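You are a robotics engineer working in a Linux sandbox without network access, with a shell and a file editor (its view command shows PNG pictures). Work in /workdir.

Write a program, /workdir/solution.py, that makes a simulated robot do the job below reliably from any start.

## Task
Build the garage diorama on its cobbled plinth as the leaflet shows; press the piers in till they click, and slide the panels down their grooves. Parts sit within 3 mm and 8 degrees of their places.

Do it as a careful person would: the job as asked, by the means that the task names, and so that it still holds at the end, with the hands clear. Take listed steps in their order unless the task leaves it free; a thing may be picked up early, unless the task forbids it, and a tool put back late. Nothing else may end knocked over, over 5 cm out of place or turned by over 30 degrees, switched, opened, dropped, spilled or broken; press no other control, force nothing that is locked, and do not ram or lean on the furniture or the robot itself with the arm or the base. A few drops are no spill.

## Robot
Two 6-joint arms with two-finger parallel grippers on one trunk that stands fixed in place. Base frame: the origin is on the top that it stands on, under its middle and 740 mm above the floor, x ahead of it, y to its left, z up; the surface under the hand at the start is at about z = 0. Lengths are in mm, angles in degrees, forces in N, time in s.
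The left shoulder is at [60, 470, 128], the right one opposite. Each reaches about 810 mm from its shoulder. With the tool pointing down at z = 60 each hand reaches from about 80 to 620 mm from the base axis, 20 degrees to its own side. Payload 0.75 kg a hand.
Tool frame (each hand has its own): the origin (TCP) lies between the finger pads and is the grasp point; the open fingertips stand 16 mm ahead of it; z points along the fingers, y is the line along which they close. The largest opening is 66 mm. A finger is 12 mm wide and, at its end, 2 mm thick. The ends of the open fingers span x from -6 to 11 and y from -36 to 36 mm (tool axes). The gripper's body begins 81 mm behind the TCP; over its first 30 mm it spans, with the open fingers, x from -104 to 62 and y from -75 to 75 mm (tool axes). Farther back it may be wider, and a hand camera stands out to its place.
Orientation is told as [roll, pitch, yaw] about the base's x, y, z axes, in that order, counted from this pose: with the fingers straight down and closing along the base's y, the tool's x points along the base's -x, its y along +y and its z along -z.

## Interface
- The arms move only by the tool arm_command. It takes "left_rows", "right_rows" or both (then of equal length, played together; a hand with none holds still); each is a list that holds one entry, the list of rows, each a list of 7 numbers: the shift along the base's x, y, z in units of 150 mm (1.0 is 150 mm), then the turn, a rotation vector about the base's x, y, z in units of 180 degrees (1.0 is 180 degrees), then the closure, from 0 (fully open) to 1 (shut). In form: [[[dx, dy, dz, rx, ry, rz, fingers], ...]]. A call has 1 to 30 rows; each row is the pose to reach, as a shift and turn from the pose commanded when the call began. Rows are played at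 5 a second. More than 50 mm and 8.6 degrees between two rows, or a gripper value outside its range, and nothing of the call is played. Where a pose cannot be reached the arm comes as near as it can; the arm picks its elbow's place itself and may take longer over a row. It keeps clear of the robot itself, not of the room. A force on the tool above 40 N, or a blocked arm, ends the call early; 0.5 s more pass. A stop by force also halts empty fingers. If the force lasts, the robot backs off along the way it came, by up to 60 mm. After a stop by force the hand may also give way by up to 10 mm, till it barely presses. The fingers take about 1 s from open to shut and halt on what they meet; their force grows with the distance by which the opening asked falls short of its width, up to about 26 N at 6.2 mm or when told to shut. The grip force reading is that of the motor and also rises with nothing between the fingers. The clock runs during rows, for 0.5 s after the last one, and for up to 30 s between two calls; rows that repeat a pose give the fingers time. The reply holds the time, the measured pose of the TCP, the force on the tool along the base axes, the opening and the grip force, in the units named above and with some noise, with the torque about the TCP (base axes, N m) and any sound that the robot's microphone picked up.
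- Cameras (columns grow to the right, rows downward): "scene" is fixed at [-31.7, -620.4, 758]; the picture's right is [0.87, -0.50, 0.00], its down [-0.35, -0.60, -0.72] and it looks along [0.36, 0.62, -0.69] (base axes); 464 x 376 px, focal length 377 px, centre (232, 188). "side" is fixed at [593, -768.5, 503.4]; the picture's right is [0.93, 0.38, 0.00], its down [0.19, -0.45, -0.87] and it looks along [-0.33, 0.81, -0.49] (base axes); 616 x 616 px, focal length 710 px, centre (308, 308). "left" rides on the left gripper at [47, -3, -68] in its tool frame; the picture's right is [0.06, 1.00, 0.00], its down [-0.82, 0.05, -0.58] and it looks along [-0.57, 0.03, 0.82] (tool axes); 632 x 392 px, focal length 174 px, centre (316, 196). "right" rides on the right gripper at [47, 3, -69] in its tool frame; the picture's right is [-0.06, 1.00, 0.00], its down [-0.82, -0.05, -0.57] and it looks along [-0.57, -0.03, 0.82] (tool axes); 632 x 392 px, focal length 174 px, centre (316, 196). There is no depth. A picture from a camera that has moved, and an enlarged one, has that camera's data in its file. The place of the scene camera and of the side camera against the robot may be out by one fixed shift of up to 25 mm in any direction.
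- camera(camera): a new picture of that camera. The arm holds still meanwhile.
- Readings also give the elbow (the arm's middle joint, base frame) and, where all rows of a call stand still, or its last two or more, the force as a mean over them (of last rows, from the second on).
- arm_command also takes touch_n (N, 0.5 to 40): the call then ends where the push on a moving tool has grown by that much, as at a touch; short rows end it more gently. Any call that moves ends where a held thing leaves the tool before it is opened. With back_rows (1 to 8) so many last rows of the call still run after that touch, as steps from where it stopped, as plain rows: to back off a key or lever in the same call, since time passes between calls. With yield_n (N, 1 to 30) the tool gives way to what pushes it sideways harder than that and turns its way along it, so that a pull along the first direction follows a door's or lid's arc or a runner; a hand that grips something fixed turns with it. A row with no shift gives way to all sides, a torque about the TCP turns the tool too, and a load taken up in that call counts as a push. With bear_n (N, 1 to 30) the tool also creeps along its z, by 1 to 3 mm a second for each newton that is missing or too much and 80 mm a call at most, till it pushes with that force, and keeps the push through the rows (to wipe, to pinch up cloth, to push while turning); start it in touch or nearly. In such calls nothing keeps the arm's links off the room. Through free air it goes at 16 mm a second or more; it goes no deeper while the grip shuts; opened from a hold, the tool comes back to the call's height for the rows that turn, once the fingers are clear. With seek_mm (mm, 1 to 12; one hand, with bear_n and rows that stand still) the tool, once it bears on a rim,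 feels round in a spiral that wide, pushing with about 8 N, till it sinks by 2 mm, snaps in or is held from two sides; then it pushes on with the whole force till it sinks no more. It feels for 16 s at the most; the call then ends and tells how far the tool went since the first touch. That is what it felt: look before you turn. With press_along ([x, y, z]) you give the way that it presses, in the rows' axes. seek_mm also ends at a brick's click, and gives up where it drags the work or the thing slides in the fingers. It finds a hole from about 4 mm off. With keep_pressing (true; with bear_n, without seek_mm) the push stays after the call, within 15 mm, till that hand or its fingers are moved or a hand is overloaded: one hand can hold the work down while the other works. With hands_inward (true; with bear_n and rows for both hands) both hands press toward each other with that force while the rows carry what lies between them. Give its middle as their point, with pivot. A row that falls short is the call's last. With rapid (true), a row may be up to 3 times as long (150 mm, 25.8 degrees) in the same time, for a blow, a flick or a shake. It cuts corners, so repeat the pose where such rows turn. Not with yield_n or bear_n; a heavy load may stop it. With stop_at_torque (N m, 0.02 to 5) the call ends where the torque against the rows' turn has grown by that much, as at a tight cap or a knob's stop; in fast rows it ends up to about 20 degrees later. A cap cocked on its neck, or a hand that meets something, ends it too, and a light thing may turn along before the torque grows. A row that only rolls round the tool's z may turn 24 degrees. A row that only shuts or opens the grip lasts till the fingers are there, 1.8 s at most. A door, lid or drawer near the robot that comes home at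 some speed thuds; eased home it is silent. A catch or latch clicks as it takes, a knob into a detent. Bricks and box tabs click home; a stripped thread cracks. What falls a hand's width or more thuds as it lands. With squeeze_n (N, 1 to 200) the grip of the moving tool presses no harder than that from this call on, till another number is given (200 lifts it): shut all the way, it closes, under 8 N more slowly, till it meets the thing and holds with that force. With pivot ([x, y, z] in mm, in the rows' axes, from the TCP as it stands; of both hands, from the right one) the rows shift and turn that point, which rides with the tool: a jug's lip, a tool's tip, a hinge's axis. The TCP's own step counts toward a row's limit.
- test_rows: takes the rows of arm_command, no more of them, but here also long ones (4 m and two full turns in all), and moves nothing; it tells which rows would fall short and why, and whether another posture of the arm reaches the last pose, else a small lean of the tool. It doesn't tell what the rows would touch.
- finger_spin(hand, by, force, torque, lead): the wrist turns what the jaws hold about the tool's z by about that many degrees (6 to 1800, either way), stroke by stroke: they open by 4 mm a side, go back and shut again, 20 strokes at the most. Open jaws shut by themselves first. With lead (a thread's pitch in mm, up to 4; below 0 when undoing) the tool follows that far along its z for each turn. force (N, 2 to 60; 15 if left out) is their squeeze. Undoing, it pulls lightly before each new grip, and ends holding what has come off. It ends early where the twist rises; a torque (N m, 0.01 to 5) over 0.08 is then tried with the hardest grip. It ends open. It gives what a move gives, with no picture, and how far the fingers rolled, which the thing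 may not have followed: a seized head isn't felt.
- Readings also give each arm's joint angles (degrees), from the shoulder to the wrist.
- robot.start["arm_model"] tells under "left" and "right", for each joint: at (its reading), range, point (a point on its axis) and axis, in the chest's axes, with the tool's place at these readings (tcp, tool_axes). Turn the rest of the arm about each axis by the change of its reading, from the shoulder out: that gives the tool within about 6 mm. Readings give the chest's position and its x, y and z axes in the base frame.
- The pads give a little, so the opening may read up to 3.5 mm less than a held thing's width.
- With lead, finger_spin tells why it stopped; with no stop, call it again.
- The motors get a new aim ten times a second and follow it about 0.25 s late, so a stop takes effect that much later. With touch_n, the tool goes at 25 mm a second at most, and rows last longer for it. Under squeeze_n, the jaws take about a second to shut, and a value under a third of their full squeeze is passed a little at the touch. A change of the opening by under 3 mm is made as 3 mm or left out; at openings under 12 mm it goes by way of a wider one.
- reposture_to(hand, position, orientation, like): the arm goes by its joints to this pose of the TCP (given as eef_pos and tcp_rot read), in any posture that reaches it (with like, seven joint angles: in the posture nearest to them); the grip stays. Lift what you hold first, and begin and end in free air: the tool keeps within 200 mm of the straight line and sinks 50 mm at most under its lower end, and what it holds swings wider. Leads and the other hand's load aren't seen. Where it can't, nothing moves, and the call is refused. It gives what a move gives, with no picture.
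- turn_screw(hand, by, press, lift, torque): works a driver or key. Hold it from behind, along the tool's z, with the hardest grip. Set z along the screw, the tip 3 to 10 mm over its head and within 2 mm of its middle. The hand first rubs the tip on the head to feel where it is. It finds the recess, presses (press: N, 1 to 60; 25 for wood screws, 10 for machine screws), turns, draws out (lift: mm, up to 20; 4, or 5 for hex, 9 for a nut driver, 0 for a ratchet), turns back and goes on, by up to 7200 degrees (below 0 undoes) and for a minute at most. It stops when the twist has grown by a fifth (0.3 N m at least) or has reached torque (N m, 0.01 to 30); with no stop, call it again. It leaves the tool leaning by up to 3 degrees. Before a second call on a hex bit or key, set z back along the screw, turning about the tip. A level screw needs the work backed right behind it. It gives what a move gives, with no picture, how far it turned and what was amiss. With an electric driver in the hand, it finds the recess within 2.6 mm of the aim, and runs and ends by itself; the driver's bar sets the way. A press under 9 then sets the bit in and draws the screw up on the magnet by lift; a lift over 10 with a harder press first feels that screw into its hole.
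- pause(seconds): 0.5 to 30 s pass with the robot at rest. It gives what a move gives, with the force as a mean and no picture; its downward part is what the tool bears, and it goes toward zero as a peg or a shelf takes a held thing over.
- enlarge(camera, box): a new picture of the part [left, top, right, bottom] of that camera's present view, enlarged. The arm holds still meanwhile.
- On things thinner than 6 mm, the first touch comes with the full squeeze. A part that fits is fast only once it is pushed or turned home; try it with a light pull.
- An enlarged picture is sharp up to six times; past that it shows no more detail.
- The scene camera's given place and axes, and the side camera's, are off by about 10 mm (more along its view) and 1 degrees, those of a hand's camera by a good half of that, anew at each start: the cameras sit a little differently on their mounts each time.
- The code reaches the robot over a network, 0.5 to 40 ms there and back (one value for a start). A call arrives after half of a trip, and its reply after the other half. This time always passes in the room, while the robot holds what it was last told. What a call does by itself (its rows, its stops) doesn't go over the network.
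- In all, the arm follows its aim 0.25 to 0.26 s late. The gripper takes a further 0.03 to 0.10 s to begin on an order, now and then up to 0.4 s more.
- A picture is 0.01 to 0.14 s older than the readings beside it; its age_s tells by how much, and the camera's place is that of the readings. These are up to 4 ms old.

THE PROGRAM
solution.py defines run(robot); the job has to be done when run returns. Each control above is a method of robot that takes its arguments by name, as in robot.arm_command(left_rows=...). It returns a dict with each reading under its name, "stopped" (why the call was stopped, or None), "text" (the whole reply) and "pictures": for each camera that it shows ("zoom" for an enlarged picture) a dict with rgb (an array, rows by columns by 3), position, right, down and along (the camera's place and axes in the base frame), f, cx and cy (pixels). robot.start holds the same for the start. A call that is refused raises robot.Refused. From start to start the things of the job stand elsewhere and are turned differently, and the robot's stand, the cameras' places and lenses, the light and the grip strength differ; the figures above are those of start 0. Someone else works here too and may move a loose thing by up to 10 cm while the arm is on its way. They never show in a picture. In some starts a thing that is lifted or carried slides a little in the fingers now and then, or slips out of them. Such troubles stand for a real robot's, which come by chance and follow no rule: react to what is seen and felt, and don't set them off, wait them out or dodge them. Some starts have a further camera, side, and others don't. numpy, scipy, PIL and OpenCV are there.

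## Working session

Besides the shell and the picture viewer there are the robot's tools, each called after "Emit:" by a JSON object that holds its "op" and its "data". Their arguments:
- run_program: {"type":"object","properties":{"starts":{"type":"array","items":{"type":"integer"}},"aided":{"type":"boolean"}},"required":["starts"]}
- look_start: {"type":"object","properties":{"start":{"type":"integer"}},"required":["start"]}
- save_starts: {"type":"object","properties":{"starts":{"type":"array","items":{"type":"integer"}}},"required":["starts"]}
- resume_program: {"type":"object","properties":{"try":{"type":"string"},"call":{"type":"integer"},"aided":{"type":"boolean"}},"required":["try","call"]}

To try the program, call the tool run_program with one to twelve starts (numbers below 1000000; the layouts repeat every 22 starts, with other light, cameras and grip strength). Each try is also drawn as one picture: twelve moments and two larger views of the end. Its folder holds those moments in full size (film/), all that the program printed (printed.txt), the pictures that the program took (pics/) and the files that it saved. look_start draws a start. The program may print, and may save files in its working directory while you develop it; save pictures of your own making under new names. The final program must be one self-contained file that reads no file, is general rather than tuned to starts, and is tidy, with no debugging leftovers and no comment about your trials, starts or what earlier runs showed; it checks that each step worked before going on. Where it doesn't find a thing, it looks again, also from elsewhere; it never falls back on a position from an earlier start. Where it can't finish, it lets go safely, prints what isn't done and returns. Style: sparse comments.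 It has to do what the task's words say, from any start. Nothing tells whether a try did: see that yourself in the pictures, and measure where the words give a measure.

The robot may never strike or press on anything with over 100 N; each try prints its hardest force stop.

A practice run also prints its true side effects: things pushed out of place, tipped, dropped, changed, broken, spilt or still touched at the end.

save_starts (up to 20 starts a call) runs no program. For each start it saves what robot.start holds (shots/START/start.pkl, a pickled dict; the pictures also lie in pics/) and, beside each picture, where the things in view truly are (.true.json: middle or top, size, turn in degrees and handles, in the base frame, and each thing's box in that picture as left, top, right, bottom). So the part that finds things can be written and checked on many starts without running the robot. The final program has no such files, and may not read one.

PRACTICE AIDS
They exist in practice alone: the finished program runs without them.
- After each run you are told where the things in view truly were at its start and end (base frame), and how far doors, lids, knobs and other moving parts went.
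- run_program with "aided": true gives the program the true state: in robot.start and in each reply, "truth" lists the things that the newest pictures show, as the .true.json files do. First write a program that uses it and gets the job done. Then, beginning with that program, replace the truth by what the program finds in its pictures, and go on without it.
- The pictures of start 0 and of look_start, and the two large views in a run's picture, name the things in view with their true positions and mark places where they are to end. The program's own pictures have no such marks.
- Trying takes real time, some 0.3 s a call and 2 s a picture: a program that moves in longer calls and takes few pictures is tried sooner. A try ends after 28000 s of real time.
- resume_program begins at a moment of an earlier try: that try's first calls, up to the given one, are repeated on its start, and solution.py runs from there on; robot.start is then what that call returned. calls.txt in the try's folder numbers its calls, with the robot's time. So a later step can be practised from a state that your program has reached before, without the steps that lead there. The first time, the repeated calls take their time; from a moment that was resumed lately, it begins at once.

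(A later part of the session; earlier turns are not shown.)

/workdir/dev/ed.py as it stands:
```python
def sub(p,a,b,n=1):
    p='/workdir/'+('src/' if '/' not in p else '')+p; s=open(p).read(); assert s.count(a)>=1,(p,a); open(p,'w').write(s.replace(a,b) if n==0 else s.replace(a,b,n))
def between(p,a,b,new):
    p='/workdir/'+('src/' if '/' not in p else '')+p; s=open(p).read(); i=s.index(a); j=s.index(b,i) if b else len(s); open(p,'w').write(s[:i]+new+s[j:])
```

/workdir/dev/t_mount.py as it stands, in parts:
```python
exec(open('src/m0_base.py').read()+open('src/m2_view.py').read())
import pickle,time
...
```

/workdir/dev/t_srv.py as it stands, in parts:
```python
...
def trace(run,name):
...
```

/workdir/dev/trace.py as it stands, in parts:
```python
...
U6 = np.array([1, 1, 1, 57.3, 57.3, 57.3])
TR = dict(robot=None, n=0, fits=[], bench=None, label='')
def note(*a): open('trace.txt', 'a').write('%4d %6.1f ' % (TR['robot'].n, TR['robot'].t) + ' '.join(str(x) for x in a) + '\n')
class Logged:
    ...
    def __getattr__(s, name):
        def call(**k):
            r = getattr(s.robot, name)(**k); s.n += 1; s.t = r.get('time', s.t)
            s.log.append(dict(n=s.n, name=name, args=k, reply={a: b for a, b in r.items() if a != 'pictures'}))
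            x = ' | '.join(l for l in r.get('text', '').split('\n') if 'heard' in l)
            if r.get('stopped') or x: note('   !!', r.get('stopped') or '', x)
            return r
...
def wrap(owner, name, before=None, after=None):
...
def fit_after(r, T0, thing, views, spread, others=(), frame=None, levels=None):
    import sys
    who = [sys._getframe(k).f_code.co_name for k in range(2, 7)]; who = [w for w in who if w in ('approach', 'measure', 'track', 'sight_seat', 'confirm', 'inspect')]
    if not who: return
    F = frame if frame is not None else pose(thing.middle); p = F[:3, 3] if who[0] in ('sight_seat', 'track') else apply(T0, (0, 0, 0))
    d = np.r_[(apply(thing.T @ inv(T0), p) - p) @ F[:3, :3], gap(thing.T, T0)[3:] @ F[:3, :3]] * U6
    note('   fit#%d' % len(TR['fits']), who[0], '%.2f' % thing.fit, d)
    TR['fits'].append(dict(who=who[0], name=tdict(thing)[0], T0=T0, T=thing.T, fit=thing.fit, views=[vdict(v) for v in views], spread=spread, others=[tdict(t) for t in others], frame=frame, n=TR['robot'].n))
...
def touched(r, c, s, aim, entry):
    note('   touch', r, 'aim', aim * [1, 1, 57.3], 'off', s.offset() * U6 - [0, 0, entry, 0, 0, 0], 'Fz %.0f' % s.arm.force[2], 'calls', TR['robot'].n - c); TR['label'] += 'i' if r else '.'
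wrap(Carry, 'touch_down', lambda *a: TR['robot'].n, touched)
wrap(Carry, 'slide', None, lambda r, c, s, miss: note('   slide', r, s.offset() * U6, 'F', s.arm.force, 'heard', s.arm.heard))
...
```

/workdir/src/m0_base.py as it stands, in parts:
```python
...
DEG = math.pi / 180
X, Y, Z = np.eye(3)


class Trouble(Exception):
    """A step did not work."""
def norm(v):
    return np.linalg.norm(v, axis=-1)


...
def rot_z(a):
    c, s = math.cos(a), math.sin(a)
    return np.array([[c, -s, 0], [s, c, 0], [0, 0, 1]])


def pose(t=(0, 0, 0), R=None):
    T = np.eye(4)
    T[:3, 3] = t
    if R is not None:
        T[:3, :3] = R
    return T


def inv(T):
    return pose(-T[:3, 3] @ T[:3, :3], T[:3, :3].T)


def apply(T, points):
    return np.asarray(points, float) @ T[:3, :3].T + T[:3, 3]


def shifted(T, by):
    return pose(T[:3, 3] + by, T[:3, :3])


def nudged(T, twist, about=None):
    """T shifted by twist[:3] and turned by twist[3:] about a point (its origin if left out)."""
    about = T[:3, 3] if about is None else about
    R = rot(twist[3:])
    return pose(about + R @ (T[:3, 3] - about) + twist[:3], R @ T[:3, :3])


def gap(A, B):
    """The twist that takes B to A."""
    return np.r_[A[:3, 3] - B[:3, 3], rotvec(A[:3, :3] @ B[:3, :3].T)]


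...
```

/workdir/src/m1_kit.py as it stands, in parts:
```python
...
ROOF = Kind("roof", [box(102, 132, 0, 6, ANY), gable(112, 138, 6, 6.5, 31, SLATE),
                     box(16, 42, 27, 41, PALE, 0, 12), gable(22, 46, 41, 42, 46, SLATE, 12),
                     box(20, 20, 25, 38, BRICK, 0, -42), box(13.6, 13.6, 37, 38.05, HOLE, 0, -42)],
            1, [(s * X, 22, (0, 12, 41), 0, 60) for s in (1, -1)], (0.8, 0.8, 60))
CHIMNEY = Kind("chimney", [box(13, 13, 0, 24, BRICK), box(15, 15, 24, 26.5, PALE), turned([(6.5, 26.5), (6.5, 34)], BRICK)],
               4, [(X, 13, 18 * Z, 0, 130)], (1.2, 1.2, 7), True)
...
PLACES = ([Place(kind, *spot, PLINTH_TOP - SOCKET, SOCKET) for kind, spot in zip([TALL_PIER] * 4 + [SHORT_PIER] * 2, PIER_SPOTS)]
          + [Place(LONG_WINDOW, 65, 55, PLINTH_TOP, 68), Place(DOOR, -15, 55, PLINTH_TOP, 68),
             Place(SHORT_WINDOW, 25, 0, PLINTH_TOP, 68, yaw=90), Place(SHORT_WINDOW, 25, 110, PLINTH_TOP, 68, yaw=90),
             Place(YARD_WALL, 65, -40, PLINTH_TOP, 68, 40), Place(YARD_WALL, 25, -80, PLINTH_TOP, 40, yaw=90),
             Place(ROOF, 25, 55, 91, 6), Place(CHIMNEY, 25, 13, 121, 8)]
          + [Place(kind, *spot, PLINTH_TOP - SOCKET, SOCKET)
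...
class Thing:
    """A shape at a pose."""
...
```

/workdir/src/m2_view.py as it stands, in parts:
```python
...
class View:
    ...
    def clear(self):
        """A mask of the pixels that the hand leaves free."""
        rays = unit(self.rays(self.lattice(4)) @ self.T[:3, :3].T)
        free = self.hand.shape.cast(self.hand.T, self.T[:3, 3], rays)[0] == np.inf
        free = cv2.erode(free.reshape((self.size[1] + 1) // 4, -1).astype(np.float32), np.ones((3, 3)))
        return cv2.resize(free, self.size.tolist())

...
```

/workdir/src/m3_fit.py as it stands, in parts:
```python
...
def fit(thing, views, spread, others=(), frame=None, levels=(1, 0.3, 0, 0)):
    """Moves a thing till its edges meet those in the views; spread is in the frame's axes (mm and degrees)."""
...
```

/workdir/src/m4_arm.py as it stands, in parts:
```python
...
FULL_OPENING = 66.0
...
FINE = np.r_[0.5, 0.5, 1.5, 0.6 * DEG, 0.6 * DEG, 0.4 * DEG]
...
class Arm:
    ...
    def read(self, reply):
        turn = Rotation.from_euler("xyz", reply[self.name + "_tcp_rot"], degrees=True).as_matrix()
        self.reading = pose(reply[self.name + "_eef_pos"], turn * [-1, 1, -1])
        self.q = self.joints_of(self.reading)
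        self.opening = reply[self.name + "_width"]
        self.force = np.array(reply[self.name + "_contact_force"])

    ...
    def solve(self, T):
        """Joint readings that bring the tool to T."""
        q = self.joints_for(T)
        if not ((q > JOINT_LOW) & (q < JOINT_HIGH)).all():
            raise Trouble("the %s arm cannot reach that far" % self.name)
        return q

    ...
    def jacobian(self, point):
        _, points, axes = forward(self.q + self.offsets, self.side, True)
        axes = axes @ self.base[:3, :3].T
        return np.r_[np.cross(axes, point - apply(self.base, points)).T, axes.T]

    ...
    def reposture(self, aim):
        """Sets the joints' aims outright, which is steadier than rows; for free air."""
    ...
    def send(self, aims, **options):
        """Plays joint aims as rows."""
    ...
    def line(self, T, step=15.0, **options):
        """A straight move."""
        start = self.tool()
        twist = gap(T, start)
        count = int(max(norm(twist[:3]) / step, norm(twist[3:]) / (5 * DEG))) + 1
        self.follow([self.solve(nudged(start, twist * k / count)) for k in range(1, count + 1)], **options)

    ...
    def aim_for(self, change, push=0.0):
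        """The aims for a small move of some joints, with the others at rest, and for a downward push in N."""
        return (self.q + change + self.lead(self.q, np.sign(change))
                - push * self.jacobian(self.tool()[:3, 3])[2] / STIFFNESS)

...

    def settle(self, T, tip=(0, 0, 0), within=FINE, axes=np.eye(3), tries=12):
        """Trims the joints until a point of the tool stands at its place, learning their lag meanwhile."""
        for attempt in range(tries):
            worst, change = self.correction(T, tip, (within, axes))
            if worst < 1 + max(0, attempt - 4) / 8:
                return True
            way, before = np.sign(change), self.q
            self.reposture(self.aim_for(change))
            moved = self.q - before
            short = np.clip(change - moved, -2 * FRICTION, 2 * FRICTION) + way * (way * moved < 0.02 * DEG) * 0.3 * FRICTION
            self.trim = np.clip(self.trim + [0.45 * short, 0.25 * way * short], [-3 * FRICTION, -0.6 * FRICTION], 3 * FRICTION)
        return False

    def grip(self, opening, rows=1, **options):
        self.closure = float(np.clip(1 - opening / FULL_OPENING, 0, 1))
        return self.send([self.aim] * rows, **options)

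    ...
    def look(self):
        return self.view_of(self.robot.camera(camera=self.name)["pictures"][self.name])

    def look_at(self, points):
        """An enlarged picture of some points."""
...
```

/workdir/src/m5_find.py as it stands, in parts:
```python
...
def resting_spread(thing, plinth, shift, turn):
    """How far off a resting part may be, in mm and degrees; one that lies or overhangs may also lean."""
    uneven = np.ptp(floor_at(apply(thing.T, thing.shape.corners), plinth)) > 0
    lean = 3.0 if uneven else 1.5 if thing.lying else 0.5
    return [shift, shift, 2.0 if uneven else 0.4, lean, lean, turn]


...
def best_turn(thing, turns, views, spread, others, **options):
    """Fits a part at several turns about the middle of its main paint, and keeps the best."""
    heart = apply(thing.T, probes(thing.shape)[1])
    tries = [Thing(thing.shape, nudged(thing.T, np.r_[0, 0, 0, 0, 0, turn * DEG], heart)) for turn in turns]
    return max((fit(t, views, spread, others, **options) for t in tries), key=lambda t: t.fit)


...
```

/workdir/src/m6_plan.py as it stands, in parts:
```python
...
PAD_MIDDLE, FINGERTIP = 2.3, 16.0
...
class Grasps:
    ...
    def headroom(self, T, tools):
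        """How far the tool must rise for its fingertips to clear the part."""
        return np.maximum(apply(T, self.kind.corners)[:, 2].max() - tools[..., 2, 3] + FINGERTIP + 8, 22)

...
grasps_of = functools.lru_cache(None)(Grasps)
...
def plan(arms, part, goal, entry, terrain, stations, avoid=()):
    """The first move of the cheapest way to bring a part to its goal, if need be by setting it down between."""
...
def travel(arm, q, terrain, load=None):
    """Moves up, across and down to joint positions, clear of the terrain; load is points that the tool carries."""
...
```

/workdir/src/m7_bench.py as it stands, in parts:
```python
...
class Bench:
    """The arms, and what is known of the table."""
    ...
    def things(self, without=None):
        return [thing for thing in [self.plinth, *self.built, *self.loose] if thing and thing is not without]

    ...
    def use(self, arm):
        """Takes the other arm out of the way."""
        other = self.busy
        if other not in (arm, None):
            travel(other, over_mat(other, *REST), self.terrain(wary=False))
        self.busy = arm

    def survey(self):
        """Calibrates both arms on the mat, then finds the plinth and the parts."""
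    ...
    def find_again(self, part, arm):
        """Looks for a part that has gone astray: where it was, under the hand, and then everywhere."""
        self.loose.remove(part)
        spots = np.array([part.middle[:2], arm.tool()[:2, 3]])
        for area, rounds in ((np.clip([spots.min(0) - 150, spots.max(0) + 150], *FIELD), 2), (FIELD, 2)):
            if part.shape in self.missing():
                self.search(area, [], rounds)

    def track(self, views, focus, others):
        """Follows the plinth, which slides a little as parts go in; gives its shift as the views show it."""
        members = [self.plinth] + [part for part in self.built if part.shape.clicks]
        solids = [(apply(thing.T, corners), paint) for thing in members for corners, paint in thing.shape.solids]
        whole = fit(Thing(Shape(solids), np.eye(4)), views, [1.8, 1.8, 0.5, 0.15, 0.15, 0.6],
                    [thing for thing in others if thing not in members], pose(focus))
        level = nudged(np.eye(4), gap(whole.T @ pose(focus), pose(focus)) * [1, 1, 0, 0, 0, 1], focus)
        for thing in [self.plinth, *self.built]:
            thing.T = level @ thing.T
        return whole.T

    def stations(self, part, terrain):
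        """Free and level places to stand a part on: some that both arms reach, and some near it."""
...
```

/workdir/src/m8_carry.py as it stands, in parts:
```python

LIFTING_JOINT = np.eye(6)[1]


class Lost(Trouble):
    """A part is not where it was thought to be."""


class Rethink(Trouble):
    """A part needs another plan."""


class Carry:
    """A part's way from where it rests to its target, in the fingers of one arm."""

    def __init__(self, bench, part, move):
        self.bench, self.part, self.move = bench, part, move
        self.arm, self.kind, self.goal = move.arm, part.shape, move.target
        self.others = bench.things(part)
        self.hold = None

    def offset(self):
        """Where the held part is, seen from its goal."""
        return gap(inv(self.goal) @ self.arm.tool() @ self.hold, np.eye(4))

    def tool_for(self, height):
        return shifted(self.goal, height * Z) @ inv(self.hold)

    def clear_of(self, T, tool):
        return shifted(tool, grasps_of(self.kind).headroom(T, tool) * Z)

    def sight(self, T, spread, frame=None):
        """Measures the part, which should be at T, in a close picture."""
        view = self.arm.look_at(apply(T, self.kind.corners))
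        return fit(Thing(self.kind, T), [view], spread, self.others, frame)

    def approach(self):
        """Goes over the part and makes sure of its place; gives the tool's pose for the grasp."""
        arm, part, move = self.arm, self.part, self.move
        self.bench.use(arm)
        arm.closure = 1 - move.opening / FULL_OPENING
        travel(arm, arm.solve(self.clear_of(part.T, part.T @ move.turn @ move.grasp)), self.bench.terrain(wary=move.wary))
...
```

```bash
cd /workdir && python3 - <<'E'
exec(open('/workdir/dev/ed.py').read())
sub('m4_arm.py','''axes=np.eye(3), tries=12):
        """Trims the joints until a point of the tool stands at its place, learning their lag meanwhile."""''','''axes=np.eye(3), tries=12, free=True):
        """Trims the joints until a point of the tool stands at its place, learning their lag meanwhile."""''')
sub('m4_arm.py','''            way, before = np.sign(change), self.q
            self.reposture(self.aim_for(change))
''','''            way, before, aim = np.sign(change), self.q, self.aim_for(change)
            self.reposture(aim) if free else self.send([aim])
''')
open('/workdir/src/m8_carry.py','w').write('''

LIFTING_JOINT = np.eye(6)[1]
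PINCH = pose([PAD_MIDDLE, 0, 9])
SNUG, SLIPPED = [0.7, 0.35, 0.7, 0.3, 1.0, 0.7], [2.5, 0.35, 2.5, 0.3, 5.0, 0.7]


class Lost(Trouble):
    """A part is not where it was thought to be."""


class Rethink(Trouble):
    """A part needs another plan."""


class Carry:
    """A part's way from where it rests to its target, in the fingers of one arm."""

    def __init__(self, bench, part, move):
        self.bench, self.part, self.move = bench, part, move
        self.arm, self.kind, self.goal = move.arm, part.shape, move.target
        self.others = bench.things(part)
        self.hold, self.clearest = None, 0.0

    def offset(self):
        """Where the held part is, seen from its goal."""
        return gap(inv(self.goal) @ self.arm.tool() @ self.hold, np.eye(4))

    def height(self):
        return (self.arm.tool() @ self.hold)[2, 3] - self.goal[2, 3]

    def tool_for(self, height, miss=(0, 0, 0)):
        return shifted(self.goal @ pose([miss[0], miss[1], 0], rot_z(miss[2])), height * Z) @ inv(self.hold)

    def clear_of(self, T, tool):
        return shifted(tool, grasps_of(self.kind).headroom(T, tool) * Z)

    def approach(self):
        """Goes over the part and makes sure of its place; gives the tool's pose for the grasp."""
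        arm, part, move = self.arm, self.part, self.move
        self.bench.use(arm)
        arm.closure = 1 - move.opening / FULL_OPENING
        travel(arm, arm.solve(self.clear_of(part.T, part.T @ move.turn @ move.grasp)), self.bench.terrain(wary=move.wary))
        if abs(arm.opening - move.opening) > 3:
            arm.grip(move.opening)
        seen = best_turn(part, [0, 180] if part.lying else [0], [arm.look_at(apply(part.T, self.kind.corners))],
                         resting_spread(part, self.bench.plinth, 1.2, 70 / self.kind.radius), self.others)
        if seen.fit < 0.2:
            raise Lost("the %s has moved" % self.kind.name)
        turned_round, part.T = seen.T[:3, 2] @ part.T[:3, 2] < 0, seen.T
        if turned_round:
            raise Rethink("the %s lies the other way round" % self.kind.name)
        return part.T @ move.turn @ move.grasp

    def take(self, rise):
        arm, tool = self.arm, self.approach()
        arm.line(tool, step=10)
        arm.settle(tool, within=FINE * [2.4, 1.8, 1, 2, 2, 3], axes=tool[:3, :3], tries=8, free=False)
        arm.grip(0)
        if abs(arm.opening + 1 - self.move.width) > 2:
            raise Lost("the fingers miss the %s" % self.kind.name)
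        # Closing centres and squares the part between the pads, and leaves the rest of the error.
        error = gap(inv(tool) @ arm.tool(), np.eye(4)) * [1, 0, 1, 0, 1, 0]
        self.hold = inv(self.move.grasp @ nudged(np.eye(4), error))
        arm.line(shifted(arm.tool(), rise * Z), step=6)
        self.measure()

    def check_hold(self):
        if abs(self.arm.opening + 1 - self.move.width) > 2.4 or self.arm.opening < 1.5:
            self.hold = None
            raise Lost("the %s has slipped out" % self.kind.name)

    def measure(self):
        """Finds how the part sits in the fingers; gives how far its foot has shifted there."""
        self.check_hold()
        tool = self.arm.tool()
        T, pinch = tool @ self.hold, tool @ PINCH
        views = [self.arm.look_at(apply(T, self.kind.corners) + 6 * BOTH_WAYS[:, None])]

        def refined(turn, *spreads):
            thing = Thing(self.kind, nudged(T, np.r_[0, 0, 0, turn * DEG * pinch[:3, 1]], pinch[:3, 3]))
            for spread in spreads:
                fit(thing, views, spread, self.others, pinch)
            return thing

        seen = refined(0, SNUG)
        for turns in ([0], [-12, 12, -25, 25]):
            if seen.fit < 0.9 * self.clearest or not self.clearest:
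                rival = max((refined(turn, SLIPPED, SNUG) for turn in turns), key=lambda t: t.fit)
                seen = rival if rival.fit > seen.fit + 0.02 else seen
            self.clearest = max(self.clearest, seen.fit)
            if seen.fit > 0.7 * self.clearest:
                break
        if seen.fit < max(0.5 * self.clearest, 0.15):
            raise Lost("the %s has turned in the fingers" % self.kind.name)
        self.hold = inv(tool) @ seen.T
        return norm(apply(seen.T, self.kind.corners) - apply(T, self.kind.corners)).max()

    def bring(self, height):
        """Carries the part to a height over its goal."""
        for _ in range(3):
            load = apply(self.hold, np.r_[self.kind.corners, self.kind.marks[::3, 0]])
            travel(self.arm, self.arm.solve(self.tool_for(height)), self.bench.terrain(self.part, self.move.wary), load)
            if self.measure() < 5:
                break

    def sight_seat(self):
        """Corrects the goal by a look at what the part is to stand on, from where the arm now is."""
        others = [Thing(self.kind, self.arm.tool() @ self.hold), *self.others]
        around = apply(self.goal, self.kind.corners) + 25 * BOTH_WAYS[:, None]
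        views = [self.arm.look(), self.arm.look_at(around)]
        before = self.bench.plinth.T
        seen = self.bench.track(views, self.goal[:3, 3], others)
        self.goal = seen @ inv(before) @ self.true_goal(before)
        if self.kind is CHIMNEY:
            roof = next(part for part in self.bench.built if part.shape is ROOF)
            seen = fit(Thing(ROOF, roof.T), views, [1, 1, 0.6, 0.2, 0.2, 0.6], [t for t in others if t is not roof], self.goal)
            self.goal = seen.T @ inv(roof.T) @ self.true_goal(self.bench.plinth.T)

    def true_goal(self, plinth):
        return plinth @ self.move.seat

    def touch_down(self, spot, entry):
        """Lowers the part by one joint alone, which keeps its line; tells whether it sank past the entry."""
        arm, tip = self.arm, self.hold[:3, 3]
        across, along, half = self.kind.play
        within = np.r_[0.55 * across, 0.5 * along, 1.2, 0.6 * DEG, 0.6 * DEG, min(0.5 * across / (half + 0.1), 3 * DEG)]
        q = arm.solve(self.tool_for(entry, spot))
        down = LIFTING_JOINT / -arm.jacobian(apply(arm.tool(), tip))[2, 1]
        arm.settle(arm.tool(q - 3.2 * down), tip, within, self.goal[:3, :3])
        arm.send([arm.aim_for(down * (self.height() - entry + 2.5))])
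        stalls = 0
        for _ in range(5):
            self.check_hold()
            before = self.height() - entry
            if before < -2.8 or stalls > (across > 1):
                break
            arm.send([arm.aim + down * k for k in (1, 2, 3)])
            stalls += before - (self.height() - entry) < 0.8 and before < 2
        return self.height() - entry < -2.5

    def insert(self, entries):
        """Tries the likeliest spots for each seat, one after another, till the part goes home."""
        across, along, half = self.kind.play

        def fits(miss):
            return (np.abs(miss[..., 0]) + half * np.abs(miss[..., 2]) < across) & (np.abs(miss[..., 1]) < along)

        spots = np.random.default_rng(0).standard_t(4, size=(700, 3)) * [0.55, 0.55, 0.3 * DEG]
        spots[0] = 0
        near, odds = fits(0.8 * (spots[:, None] - spots)), np.ones(len(spots))
        for entry in entries:
            self.arm.line(self.tool_for(entry + 5), step=5)
            for attempt in range(20):
                sank = self.touch_down(spots[(near @ odds).argmax() if attempt else 0], entry)
                miss = self.offset()[[0, 1, 5]]
                if sank and self.measure() < 3 and (entry > entries[-1] or self.slide(miss)):
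                    break
                odds[fits(0.9 * (spots - miss))] *= 0.25
                self.arm.line(shifted(self.arm.tool(), (entry + 6 - self.height()) * Z), step=6)
                self.measure()
                if attempt % 5 == 4:
                    self.sight_seat()
            else:
                raise Trouble("the %s does not go into its seat" % self.kind.name)

    def slide(self, miss):
        """Slides the entered part down and presses it home; a pier must click."""
        arm, height = self.arm, np.inf
        arm.heard = False
        while 1.5 < self.height() < height - 1.5:
            height = self.height()
            arm.line(self.tool_for(max(height - 10, -1.5), miss), step=4)
            self.check_hold()
        for push in range(3, 34 if self.kind.clicks else 16, 4):
            if arm.heard or (push > 12 and self.height() > 4):
                break
            arm.send([arm.aim_for(arm.solve(self.tool_for(self.height() - 1, miss)) - arm.q, push)])
            self.check_hold()
            if self.height() < 1 and not self.kind.clicks:
                break
        return arm.heard if self.kind.clicks else self.height() < 1.8

    def stand(self):
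        """Stands the part on a level place."""
        self.arm.line(self.tool_for(5), step=5)
        self.touch_down(np.zeros(3), 0)

    def let_go(self):
        """Opens the fingers and lifts them clear."""
        arm = self.arm
        if self.hold is not None:
            self.part.T = arm.tool() @ self.hold
        arm.send([arm.aim_for(np.zeros(6))])
        arm.grip(self.move.opening)
        self.hold = None
        arm.line(self.clear_of(self.part.T, arm.tool()), step=10)

    def confirm(self):
        """Checks that the released part stands at its goal."""
        view = self.arm.look_at(apply(self.goal, self.kind.corners) + 6 * BOTH_WAYS[:, None])
        seen = fit(Thing(self.kind, self.goal), [view], [1.5, 1.5, 1, 1.5, 1.5, 2], self.others)
        error = gap(seen.T, self.goal)
        self.part.T = self.goal
        if seen.fit < 0.15 or abs(error[2]) > 2.5 or norm(error[3:5]) > 6 * DEG:
            raise Lost("the %s does not stand right" % self.kind.name)


def choose(bench, place, avoid):
    """A part for a place and its next move."""
    goal = bench.plinth.T @ place.T
    parts = sorted((part for part in bench.loose if part.shape is place.kind), key=lambda part: norm(part.middle - goal[:3, 3]))
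    for wary, part in itertools.product((True, False), parts):
        terrain = bench.terrain(part, wary)
        move = plan(bench.arms, part, goal, place.entries[0], terrain, lambda: bench.stations(part, terrain), avoid)
        if move:
            move.wary, move.seat = wary, inv(bench.plinth.T) @ move.target
            return Carry(bench, part, move)
    raise Trouble("no %s is within reach" % place.kind.name if parts else "the %s is not to be seen" % place.kind.name)


def install(bench, place):
    avoid = []
    for _ in range(8):
        carry = choose(bench, place, avoid)
        try:
            carry.take(24)
            if carry.move.final:
                carry.bring(place.entries[0] + 14)
                carry.sight_seat()
                carry.insert(place.entries)
            else:
                carry.bring(14)
                carry.stand()
            carry.let_go()
            carry.confirm()
        except Rethink:
            continue
        except Lost:
            avoid.append(carry.move.key)
            carry.let_go()
            bench.find_again(carry.part, carry.arm)
            continue
        if carry.move.final:
            bench.loose.remove(carry.part)
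            bench.built.append(carry.part)
            return
    raise Trouble("the %s does not stay in hand or in place" % place.kind.name)


def run(robot):
    bench = Bench(robot)
    try:
        bench.survey()
        for place in PLACES:
            install(bench, place)
        print("The diorama is built.")
    except Trouble as trouble:
        print("Stopped, as %s." % trouble)
    bench.use(None)
''')
sub('m0_base.py','X, Y, Z = np.eye(3)\n','X, Y, Z = np.eye(3)\nBOTH_WAYS = np.array([X, Y, Z, -X, -Y, -Z])\n')
sub('m8_carry.py','''        before = self.bench.plinth.T
        seen = self.bench.track(views, self.goal[:3, 3], others)
        self.goal = seen @ inv(before) @ self.true_goal(before)
''','''        self.goal = self.bench.track(views, self.goal[:3, 3], others) @ self.move.seat
''')
sub('m8_carry.py','''seen.T @ inv(roof.T) @ self.true_goal(self.bench.plinth.T)

    def true_goal(self, plinth):
        return plinth @ self.move.seat
''','''seen.T @ inv(roof.T) @ self.bench.plinth.T @ self.move.seat
''')
sub('m7_bench.py','gives its shift as the views show it','gives its pose as the views show it')
sub('m7_bench.py','''        for thing in [self.plinth, *self.built]:
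            thing.T = level @ thing.T
        return whole.T''','''        seen = whole.T @ self.plinth.T
        for thing in [self.plinth, *self.built]:
            thing.T = level @ thing.T
        return seen''')
sub('dev/trace.py',"who = [sys._getframe(k).f_code.co_name for k in range(2, 7)]","who = [sys._getframe(k).f_code.co_name for k in range(2, 8)]")
sub('dev/trace.py',"""            r = getattr(s.robot, name)(**k); s.n += 1""","""            try: r = getattr(s.robot, name)(**k)
            except s.Refused as e: note('   !! REFUSED', name, str(e)[:150]); raise
            s.n += 1""")
sub('dev/trace.py',"""TR['label'] += 'i' if r else '.'""","""TR['label'] += 'i' if r else '.'
wrap(Arm, 'settle', lambda *a, **k: TR['robot'].n, lambda r, c, a, T, tip=(0, 0, 0), *x, **k: note('        settle', r, TR['robot'].n - c, a.miss(T, tip) * U6, 'q3 %.0f' % (a.q[2] / DEG)))""")
E
./build.sh dev/trace.py && python3 dev/t_plan2.py 2>&1 | tail -30 | cut -c1-200
```

```text
1759 solution.py
Traceback (most recent call last):
  File "/workdir/dev/t_plan2.py", line 26, in <module>
    b,views=bench_of(sys.argv[1]); s=int(sys.argv[1].split('start')[1])
                     ~~~~~~~~^^^
IndexError: list index out of range
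```

```bash
cd /workdir && cat dev/t_plan2.py | head -50; time python3 dev/t_plan2.py 018_start0 2>&1 | tail -30 | cut -c1-200
```

```text
__name__='x'
exec(open('/workdir/dev/t_plan.py').read())
KINDS={p.kind.name:p.kind for p in PLACES}
def desc(T):
    return 'lean %.0f az %.0f z %.0f'%(np.arccos(-T[2,2])/DEG, math.atan2(-T[1,0],-T[0,0])/DEG, T[2,3])
def simulate(b,verbose=True):
    out=[]
    for place in PLACES:
        goal=b.plinth.T@place.T
        c=sorted([p for p in b.loose if p.shape is place.kind],key=lambda p:norm(p.middle-goal[:3,3]))
        if not c: print('none',place.kind.name); continue
        part=c[0]
        for k in range(5):
            t=time.time(); terrain=b.terrain(part)
            m=plan(b.arms,part,goal,place.entries[0],terrain,lambda: b.stations(part,terrain))
            if m is None: print('NO PLAN',place.kind.name,part.middle,part.T[:3,2]); break
            W0=part.T@m.turn@m.grasp; W1=m.target@m.grasp
            if verbose: print('%-12s %-5s cost %.1f %s | %s | %s  at %s yaw %.0f (%.1fs)'%(place.kind.name[:12],m.arm.name,m.cost,desc(W0),desc(W1),'goal' if m.final else 'station',m.target[:3,3].round(),heading(m.target)/DEG,time.time()-t))
            if k==0: out.append('%s %.1f'%(place.kind.name[:5],m.cost))
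            part.T=m.target
            if m.final: break
            out[-1]+='*'
        part.T=goal; b.loose.remove(part); b.built.append(part)
    return out
if 1:
    b,views=bench_of(sys.argv[1]); s=int(sys.argv[1].split('start')[1])
    pT,loose,b.bare,b.ground=pickle.load(open('/tmp/b%d.pkl'%s,'rb')); b.plinth=Thing(PLINTH,pT); b.loose=[Thing(KINDS[n],T) for n,T in loose]
    simulate(b)
tall pier    left  cost 1.0 lean 28 az -0 z 81 | lean 27 az -90 z 96 | goal  at [110.   0.  21.] yaw -0 (0.4s)
tall pier    left  cost 0.2 lean 13 az -90 z 81 | lean 13 az -0 z 97 | goal  at [110. 110.  21.] yaw 90 (0.1s)
tall pier    left  cost 0.3 lean 13 az -90 z 81 | lean 12 az -90 z 97 | goal  at [30.  0. 21.] yaw -0 (0.1s)
tall pier    left  cost 0.0 lean 5 az -90 z 81 | lean 5 az -90 z 96 | goal  at [ 30. 110.  21.] yaw -0 (0.1s)
short pier   right cost 3.6 lean 46 az 44 z 19 | lean 40 az -90 z 67 | goal  at [110. -80.  21.] yaw -0 (0.1s)
short pier   right cost 3.6 lean 26 az 30 z 17 | lean 65 az 90 z 52 | goal  at [ 30. -80.  21.] yaw 180 (0.1s)
long window  left  cost 0.8 lean 25 az -90 z 74 | lean 25 az -90 z 97 | goal  at [110.  55.  29.] yaw -0 (0.2s)
door panel   left  cost 0.2 lean 10 az 90 z 74 | lean 10 az -90 z 98 | goal  at [30. 55. 29.] yaw -0 (0.2s)
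short window left  cost 1.2 lean 30 az -90 z 74 | lean 30 az -0 z 97 | goal  at [70.  0. 29.] yaw 90 (0.1s)
short window left  cost 0.1 lean 10 az -90 z 74 | lean 10 az -0 z 98 | goal  at [ 70. 110.  29.] yaw 90 (0.1s)
yard panel   left  cost 2.7 lean 5 az 90 z 41 | lean 5 az 0 z 42 | station  at [-120.    0.    5.] yaw 90 (0.4s)
yard panel   right cost 1.2 lean 30 az -0 z 42 | lean 30 az 90 z 65 | goal  at [110. -40.  29.] yaw 180 (0.1s)
yard panel   left  cost 4.3 lean 40 az 90 z 43 | lean 40 az -0 z 67 | goal  at [ 70. -80.  29.] yaw 90 (0.1s)
roof         right cost 2.2 lean 45 az 99 z 54 | lean 45 az 90 z 139 | goal  at [70. 55. 91.] yaw -0 (0.2s)
chimney      right cost 2.2 lean 35 az 145 z 31 | lean 35 az 90 z 147 | goal  at [ 70.  13. 121.] yaw 180 (0.2s)
drum         right cost 1.4 lean 20 az -95 z 32 | lean 20 az 75 z 48 | goal  at [ 67. -40.  21.] yaw 165 (0.3s)
drum         right cost 1.3 lean 13 az -117 z 32 | lean 13 az 60 z 48 | goal  at [ -10. -112.   21.] yaw 150 (0.1s)
pump         right cost 1.2 lean 13 az 180 z 53 | lean 13 az -0 z 69 | goal  at [-15.  12.  21.] yaw -0 (0.3s)
lantern      right cost 1.9 lean 43 az -90 z 65 | lean 43 az 45 z 81 | goal  at [-17. 122.  21.] yaw 135 (0.1s)
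real	0m4.496s
user	0m5.944s
sys	0m0.329s
```

Emit:
{"op": "run_program", "data": {"starts": [0,1,3]}}

```text
start 0: the program ran to its end; ended at 893 s after 680 calls; force stops 0; side effects: none; picture: runs/023_start0/film.png
truly, at the start (base frame, mm): long window panel middle [475.0, 370.0, 39.0], turned -90.0 degrees; garage door panel middle [400.0, 370.0, 39.0], turned -90.0 degrees; short window panel middle [475.0, 243.0, 39.0], turned -90.0 degrees; short window panel middle [400.0, 243.0, 39.0], turned -90.0 degrees; low yard panel middle [315.0, 370.0, 23.0], turned -90.0 degrees; low yard panel middle [315.0, 250.0, 23.0], turned -90.0 degrees; slate roof middle [465.0, -302.0, 28.0], turned -81.0 degrees; brick chimney middle [340.0, -386.0, 22.0], turned -35.0 degrees; petrol dispenser middle [325.0, -275.0, 36.0], turned -90.0 degrees; street lantern post middle [325.0, -345.0, 58.0], turned -90.0 degrees; blue oil drum middle [208.0, -311.0, 18.0], turned -35.0 degrees; blue oil drum middle [234.0, -395.0, 18.0], turned -147.0 degrees; tall brick pier middle [243.0, 155.0, 43.0], turned -90.0 degrees; tall brick pier middle [243.0, 99.0, 43.0], turned -90.0 degrees; tall brick pier middle [243.0, 43.0, 43.0], turned -90.0 degrees; tall brick pier middle [243.0, -13.0, 43.0], turned -90.0 degrees
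truly, at the end (base frame, mm): long window panel middle [468.0, 71.0, 63.0], turned 90.0 degrees; garage door panel middle [388.0, 70.0, 63.0], turned 90.0 degrees; short window panel middle [428.0, 125.0, 63.0], turned 1.0 degrees; short window panel middle [428.0, 15.0, 63.0], turned 0.0 degrees; low yard panel middle [428.0, -65.0, 47.0], turned -180.0 degrees; low yard panel middle [468.0, -25.0, 47.0], turned -90.0 degrees; slate roof middle [428.0, 70.0, 114.0], turned -90.0 degrees; brick chimney middle [429.0, 28.0, 140.0], turned -90.0 degrees; petrol dispenser middle [325.0, -275.0, 36.0], turned -90.0 degrees; street lantern post middle [325.0, -345.0, 58.0], turned -90.0 degrees; blue oil drum middle [429.0, -21.0, 37.0], turned 152.0 degrees; blue oil drum middle [440.0, -48.0, 37.0], turned 6.0 degrees; tall brick pier middle [388.0, 125.0, 59.0], turned -1.0 degrees; tall brick pier middle [468.0, 125.0, 59.0], turned 0.0 degrees; tall brick pier middle [388.0, 15.0, 59.0], turned -180.0 degrees; tall brick pier middle [468.0, 15.0, 59.0], turned -180.0 degrees
Stopped, as no drum is within reach.
S 0:.i 1:i 2:i 3:i 4:i 5:i 6:i 7:i 8:i 9:...i 10:.i.ii 11:.i.i.i 12:i 13:i 14:SiS | calls 680 t 893.4 real 1124

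start 1: the program ran to its end; ended at 573 s after 479 calls; force stops 0; side effects: garage front is still touched; picture: runs/023_start1/film.png
truly, at the start (base frame, mm): long window panel middle [475.0, 370.0, 39.0], turned -90.0 degrees; garage door panel middle [400.0, 370.0, 39.0], turned -90.0 degrees; short window panel middle [475.0, 243.0, 39.0], turned -90.0 degrees; short window panel middle [400.0, 243.0, 39.0], turned -90.0 degrees; low yard panel middle [315.0, 370.0, 23.0], turned -90.0 degrees; low yard panel middle [315.0, 250.0, 23.0], turned -90.0 degrees; slate roof middle [430.0, -348.0, 28.0], turned -107.0 degrees; brick chimney middle [382.0, -214.0, 22.0], turned -49.0 degrees; petrol dispenser middle [325.0, -275.0, 36.0], turned -90.0 degrees; street lantern post middle [325.0, -345.0, 58.0], turned -90.0 degrees; blue oil drum middle [135.0, -29.0, 13.0], turned -103.0 degrees; blue oil drum middle [140.0, -100.0, 13.0], turned -92.0 degrees; tall brick pier middle [243.0, 155.0, 43.0], turned -90.0 degrees; tall brick pier middle [243.0, 99.0, 43.0], turned -90.0 degrees; tall brick pier middle [243.0, 43.0, 43.0], turned -90.0 degrees; tall brick pier middle [243.0, -13.0, 43.0], turned -90.0 degrees
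truly, at the end (base frame, mm): long window panel middle [465.0, 70.0, 63.0], turned -90.0 degrees; garage door panel middle [259.0, 415.0, 190.0], turned 180.0 degrees; short window panel middle [475.0, 243.0, 39.0], turned -90.0 degrees; short window panel middle [400.0, 243.0, 39.0], turned -90.0 degrees; low yard panel middle [315.0, 370.0, 23.0], turned -90.0 degrees; low yard panel middle [315.0, 250.0, 23.0], turned -90.0 degrees; slate roof middle [430.0, -348.0, 28.0], turned -107.0 degrees; brick chimney middle [382.0, -214.0, 22.0], turned -49.0 degrees; petrol dispenser middle [325.0, -275.0, 36.0], turned -90.0 degrees; street lantern post middle [325.0, -345.0, 58.0], turned -90.0 degrees; blue oil drum middle [135.0, -29.0, 13.0], turned -103.0 degrees; blue oil drum middle [140.0, -100.0, 13.0], turned -92.0 degrees; tall brick pier middle [385.0, 125.0, 59.0], turned -1.0 degrees; tall brick pier middle [465.0, 125.0, 59.0], turned -90.0 degrees; tall brick pier middle [385.0, 15.0, 59.0], turned 180.0 degrees; tall brick pier middle [465.0, 15.0, 59.0], turned -90.0 degrees
Stopped, as the door panel does not go into its seat.
S 0:.i 1:i 2:i 3:i 4:i 5:i 6:i 7:.......i............ | calls 479 t 573.1 real 654

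start 3: the program ran to its end; ended at 417 s after 260 calls; force stops 0; side effects: none; picture: runs/023_start3/film.png
truly, at the start (base frame, mm): long window panel middle [475.0, 370.0, 39.0], turned -90.0 degrees; garage door panel middle [400.0, 370.0, 39.0], turned -90.0 degrees; short window panel middle [475.0, 243.0, 39.0], turned -90.0 degrees; short window panel middle [400.0, 243.0, 39.0], turned -90.0 degrees; low yard panel middle [315.0, 370.0, 23.0], turned -90.0 degrees; low yard panel middle [315.0, 250.0, 23.0], turned -90.0 degrees; slate roof middle [448.0, -381.0, 28.0], turned 31.0 degrees; brick chimney middle [321.0, -433.0, 7.0], turned 105.0 degrees; petrol dispenser middle [325.0, -275.0, 36.0], turned -90.0 degrees; street lantern post middle [325.0, -345.0, 58.0], turned -90.0 degrees; blue oil drum middle [211.0, -108.0, 18.0], turned 155.0 degrees; blue oil drum middle [228.0, -273.0, 18.0], turned -132.0 degrees; tall brick pier middle [243.0, 155.0, 43.0], turned -90.0 degrees; tall brick pier middle [243.0, 99.0, 43.0], turned -90.0 degrees; tall brick pier middle [243.0, 43.0, 43.0], turned -90.0 degrees; tall brick pier middle [243.0, -13.0, 43.0], turned -90.0 degrees
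truly, at the end (base frame, mm): long window panel middle [475.0, 370.0, 39.0], turned -90.0 degrees; garage door panel middle [400.0, 370.0, 39.0], turned -90.0 degrees; short window panel middle [475.0, 243.0, 39.0], turned -90.0 degrees; short window panel middle [400.0, 243.0, 39.0], turned -90.0 degrees; low yard panel middle [315.0, 370.0, 23.0], turned -90.0 degrees; low yard panel middle [315.0, 250.0, 23.0], turned -90.0 degrees; slate roof middle [448.0, -381.0, 28.0], turned 31.0 degrees; brick chimney middle [321.0, -433.0, 7.0], turned 105.0 degrees; petrol dispenser middle [325.0, -275.0, 36.0], turned -90.0 degrees; street lantern post middle [325.0, -345.0, 58.0], turned -90.0 degrees; blue oil drum middle [211.0, -108.0, 18.0], turned 155.0 degrees; blue oil drum middle [228.0, -273.0, 18.0], turned -132.0 degrees; tall brick pier middle [385.0, 126.0, 59.0], turned -90.0 degrees; tall brick pier middle [465.0, 126.0, 59.0], turned -90.0 degrees; tall brick pier middle [465.0, 16.0, 59.0], turned -91.0 degrees; tall brick pier middle [385.0, 16.0, 59.0], turned -179.0 degrees
Stopped, as no short pier is within reach.
S 0:i 1:i 2:i 3:i 4:i 5: | calls 260 t 417.0 real 421
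```

```bash
cd /workdir; grep -v "^ *[0-9]* *[0-9.]*       " runs/023_start0/trace.txt | cut -c1-150 | awk '/step 9/{f=1} f' | grep -v "measure 0\.[5-9]" | head -110
```

```text
 334  481.8 ==== step 9 short window panel
 334  481.8 MOVE short window panel left cost 0.1 [120. 228.  39.] lean 10 az -90 -> [ 71. 110.  29.] lean 10 az 0 goal 
 336  486.6    fit#83 approach 0.48 [ 0.14  0.02 -0.09  0.02  0.09  0.15]
 342  492.1    fit#84 measure 0.34 [-0.27 -0.05  0.01 -0.03 -0.16 -0.1 ]
 342  492.1    fit#85 measure 0.37 [-2.19 -0.06 -0.01 -0.   -1.82 -0.04]
 342  492.1    fit#86 measure 0.37 [-0.04 -0.01 -0.03 -0.   -0.04  0.02]
 342  492.1    took w 2.8 [-1.84 -0.07 -1.64 -0.01 -1.92 -0.02]
 344  497.1    fit#87 measure 0.48 [ 0.09  0.19 -0.03  0.04  0.01  0.28]
 346  497.1    fit#88 track 0.61 [-0.26 -0.06  0.26 -0.03 -0.01  0.06]
 354  504.4    touch False aim [0. 0. 0.] off [-0.79 -0.2  -1.25  0.28 -0.05 -0.13] Fz 9 calls 7
 359  508.3    touch False aim [ 0.12 -0.02 -0.01] off [ 0.19 -0.14 -1.57  0.26 -0.02 -0.06] Fz 5 calls 3
 371  517.4    touch False aim [-0.18 -0.2  -0.05] off [-0.65 -0.52 -1.1   0.06 -0.13 -0.23] Fz 6 calls 10
 373  518.5    fit#91 measure 0.47 [ 0.27  0.14 -0.02 -0.02  0.27  0.06]
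 383  526.4    touch True aim [ 0.02 -0.09  0.19] off [-0.77 -1.5  -3.36  0.13 -0.18  0.13] Fz 4 calls 10
 384  526.4    fit#92 measure 0.48 [ 0.46 -0.01 -0.   -0.01  0.42  0.04]
 386  529.1    !!  heard: pop
 387  530.5    !!  heard: snap
 388  531.8    !!  heard: pop
 389  533.1    !!  heard: pop
 390  534.5    !!  heard: snap
 390  534.5    slide True [-0.77 -2.03  0.54  0.17  0.02  0.19] F [ 0.1 -0.8  6.6] heard True
 394  537.4    fit#93 confirm 0.49 [ 1.36 -0.45  0.58  0.27 -0.1   0.28]
 394  537.4 ==== step 10 yard panel
 394  537.4 MOVE yard panel left cost 2.8 [-40. 235.  24.] lean 5 az 90 -> [-120.    0.    5.] lean 5 az 0 STATION 
 396  542.4    fit#94 approach 0.49 [ 0.35 -0.33 -0.   -0.02  0.03 -0.12]
 400  546.4    fit#96 measure 0.49 [ 0.42  0.04 -0.21  0.    0.11  0.09]
 400  546.4    took w 2.8 [-0.37  0.06 -0.97  0.01 -0.12  0.11]
 402  550.8    fit#98 measure 0.49 [-0.15 -0.06  0.06 -0.01 -0.03 -0.11]
 408  556.5    touch False aim [0. 0. 0.] off [-1.68 -0.51  0.53 -0.07 -0.05 -0.15] Fz 10 calls 5
 412  559.5    fit#99 confirm 0.57 [ 0.23 -1.85  0.41  0.75 -0.16 -0.79]
 412  559.5 MOVE yard panel right cost 1.2 [-120.    0.   23.] lean 30 az -0 -> [111. -40.  29.] lean 30 az 90 goal 
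 415  570.4    fit#100 approach 0.47 [-0.01 -1.69  0.04  0.14  0.02 -0.71]
 419  574.4    fit#101 measure 0.47 [-0.8  -0.02  0.24 -0.05 -0.63  0.04]
 419  574.4    took w 2.8 [-2.42 -0.06 -0.83 -0.05 -2.01 -0.08]
 423  580.2    fit#105 track 0.63 [ 0.54 -0.6  -0.05  0.03 -0.04 -0.13]
 431  586.9    touch True aim [0. 0. 0.] off [-0.16  0.06 -3.99  0.51 -0.4   0.04] Fz -2 calls 7
 446  598.7    touch False aim [0. 0. 0.] off [-1.03  0.16 -0.35 -0.03  0.65  0.08] Fz 2 calls 13
 451  602.5    touch True aim [-0.04 -0.22 -0.06] off [ 0.11 -1.   -3.74  0.29 -0.08  0.11] Fz 2 calls 3
 456  607.7    !!  heard: pop
 457  608.8    slide False [-1.1  -1.53  3.06 -0.29  0.08 -0.06] F [4.2 1.7 8.4] heard True
 458  611.1    !!  heard: snap, snap
 467  617.6    touch True aim [-0.21  0.22 -0.06] off [-0.2  -0.88 -4.59  0.12 -0.2   0.11] Fz -1 calls 8
 470  620.3    !!  heard: pop
 472  623.0    !!  heard: snap, pop
 473  623.9    slide True [-1.03 -1.48  1.53 -0.39 -0.11  0.28] F [8.8 6.9 7.2] heard True
 474  624.7    !!  heard: snap
 477  626.9    fit#113 confirm 0.38 [ 0.68  0.3   0.58 -0.16  0.14  0.49]
 477  626.9 ==== step 11 yard panel
 477  626.9 MOVE yard panel left cost 4.4 [-40. 355.  24.] lean 40 az 90 -> [ 71. -80.  29.] lean 40 az -0 goal 
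 480  638.3    fit#114 approach 0.46 [ 0.05 -0.59 -0.02  0.05  0.05 -0.2 ]
 484  642.3    took w 2.8 [-1.86  0.22  0.52 -0.11 -1.1   0.57]
 488  647.8    fit#119 track 0.67 [ 0.8   1.07  0.15  0.01 -0.02  0.06]
 491  651.1    touch False aim [0. 0. 0.] off [ 0.13  0.05 -1.36  0.08 -0.09 -0.46] Fz 8 calls 2
 496  654.9    touch True aim [-0.22 -0.25  0.09] off [-0.11 -2.12 -5.84  0.57 -0.28  0.29] Fz 4 calls 3
 498  656.3    !!  heard: pop, pop
 499  657.6    !!  heard: snap
 500  658.9    !!  heard: pop
 501  659.9    !!  heard: snap, snap
 501  659.9    slide False [-0.64 -1.66  2.08 -0.29 -0.29 -0.01] F [-2.5  4.2  6. ] heard True
 502  662.2    !!  heard: pop, pop
 505  663.8    !!  heard: snap
 506  665.0    touch False aim [-0.22 -0.25  0.09] off [-0.5   0.02 -0.57 -0.08 -0.   -0.03] Fz 6 calls 3
 515  672.5    touch True aim [ 0.14 -0.35  0.04] off [-0.39 -1.64 -2.84 -0.3   0.07  0.01] Fz 2 calls 7
 516  672.5    fit#124 measure 0.47 [-0.03  0.09 -0.17 -0.02  0.28  0.18]
 528  681.9    touch False aim [ 0.28 -0.08  0.03] off [ 0.38 -0.61 -0.28 -0.14 -0.13 -0.21] Fz 7 calls 10
 532  683.0    fit#129 track 0.61 [ 0.7  -0.88  0.31  0.02 -0.03  0.07]
 541  690.5    touch True aim [0.17 1.09 0.29] off [  0.43  -0.77 -10.63   0.32  -0.67   0.56] Fz 2 calls 9
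 542  690.5    fit#130 measure 0.47 [ 0.08  0.1  -0.09  0.02  0.05  0.13]
 542  690.5    fit#131 measure 0.49 [ 0.78 -0.03 -0.69  0.    0.52 -0.07]
 542  690.5    fit#132 measure 0.48 [ 0.06 -0.02 -0.06  0.01  0.03 -0.05]
 548  697.2    !!  heard: snap
 548  697.2    slide True [ 0.02 -0.61  1.76 -0.24 -0.03  0.29] F [  9.2 -20.6   2.4] heard True
 552  700.2    fit#133 confirm 0.64 [-0.38 -0.06  0.16  0.23  0.05 -0.  ]
 552  700.2 ==== step 12 roof
 552  700.2 MOVE roof right cost 2.3 [ 110. -317.   29.] lean 45 az 99 -> [72. 55. 91.] lean 45 az 90 goal 
 555  712.0    fit#134 approach 0.40 [ 0.13 -0.19 -0.46  0.21 -0.26  0.14]
 560  716.8    fit#135 measure 0.40 [-0.01  0.17 -0.18  0.16 -0.08  0.16]
 560  716.8    fit#136 measure 0.40 [ 0.05  0.18 -0.3   0.16 -0.07  0.17]
 560  716.8    fit#137 measure 0.39 [ 0.01  0.01 -0.04  0.07  0.01 -0.01]
 560  716.8    took w 20.8 [-0.68  0.17 -0.4   0.16 -0.36  0.16]
 562  721.7    fit#138 measure 0.37 [ 0.31 -0.21 -0.11  0.04 -0.   -0.22]
 564  721.7    fit#139 track 0.00 [0. 0. 0. 0. 0. 0.]
 569  726.2    touch True aim [0. 0. 0.] off [-0.38 -0.19 -3.05 -0.61  0.33  0.09] Fz -0 calls 4
 570  726.2    fit#140 measure 0.36 [ 0.31  0.17 -0.13  0.    0.    0.14]
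 572  728.2    slide True [ 0.39  0.46  0.44 -0.03 -0.15 -0.06] F [12.3 13.9  1. ] heard False
 576  731.2    fit#141 confirm 0.41 [ 0.1   0.67  0.29 -0.13  0.05  0.15]
 576  731.2 ==== step 13 chimney
 576  731.2 MOVE chimney right cost 2.1 [ -15. -401.   22.] lean 35 az 145 -> [ 72.  13. 121.] lean 35 az 90 goal 
 578  736.8    fit#142 approach 0.53 [ 0.94 -0.85 -0.26  0.03  0.   -0.56]
 582  741.0    took w 13.0 [-0.95  0.17  0.45  0.02 -0.99  0.05]
 586  746.2    fit#149 track 0.71 [-0.47  0.02 -0.22 -0.03 -0.04 -0.06]
 586  746.2    fit#150 sight_seat 0.42 [-0.41 -0.61  0.35  0.04  0.01  0.17]
 591  751.4    touch True aim [0. 0. 0.] off [-0.81 -0.5  -4.51  0.16 -0.13 -0.12] Fz 1 calls 4
 597  755.5    !!  heard: pop
 597  755.5    slide True [-0.83 -0.63  0.77 -0.3  -0.25 -0.07] F [-0.9 -0.6 19.5] heard True
 598  756.5    !!  heard: snap
 601  758.9    fit#152 confirm 0.53 [ 0.96  0.23  0.78 -0.34  0.21 -0.27]
 601  758.9 ==== step 14 drum
 601  758.9 MOVE drum right cost 1.4 [-146. -326.   18.] lean 20 az -94 -> [ 69. -40.  21.] lean 20 az 75 goal 
 604  768.0    fit#153 approach 0.30 [ 0.1   1.5  -0.21 -0.04 -0.02  0.19]
 608  772.3    fit#154 measure 0.24 [-1.11 -0.17 -0.38  0.01 -0.21 -0.03]
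 608  772.3    fit#155 measure 0.39 [-2.09 -0.35  2.79  0.01  1.78 -0.02]
 608  772.3    fit#156 measure 0.44 [-0.05 -0.2   0.14 -0.01  0.16  0.07]
 608  772.3    took w 15.2 [-2.84 -0.55  1.    0.    2.01  0.05]
 611  780.6    fit#157 measure 0.16 [-0.12 -0.02 -0.06 -0.    0.09  0.01]
 611  780.6    fit#158 measure 0.15 [-0.15 -0.02  0.07 -0.    0.37  0.01]
 611  780.6    fit#159 measure 0.15 [-0.01 -0.02  0.02 -0.    0.02  0.01]
 611  780.6    fit#160 measure 0.12 [ 2.14 -0.01 -0.25 -0.    4.06  0.01]
 611  780.6    fit#161 measure 0.12 [ 0.02 -0.01 -0.02 -0.    0.09  0.01]
 611  780.6    fit#162 measure 0.14 [-3.3  -0.06  1.03 -0.   -9.83  0.03]
```

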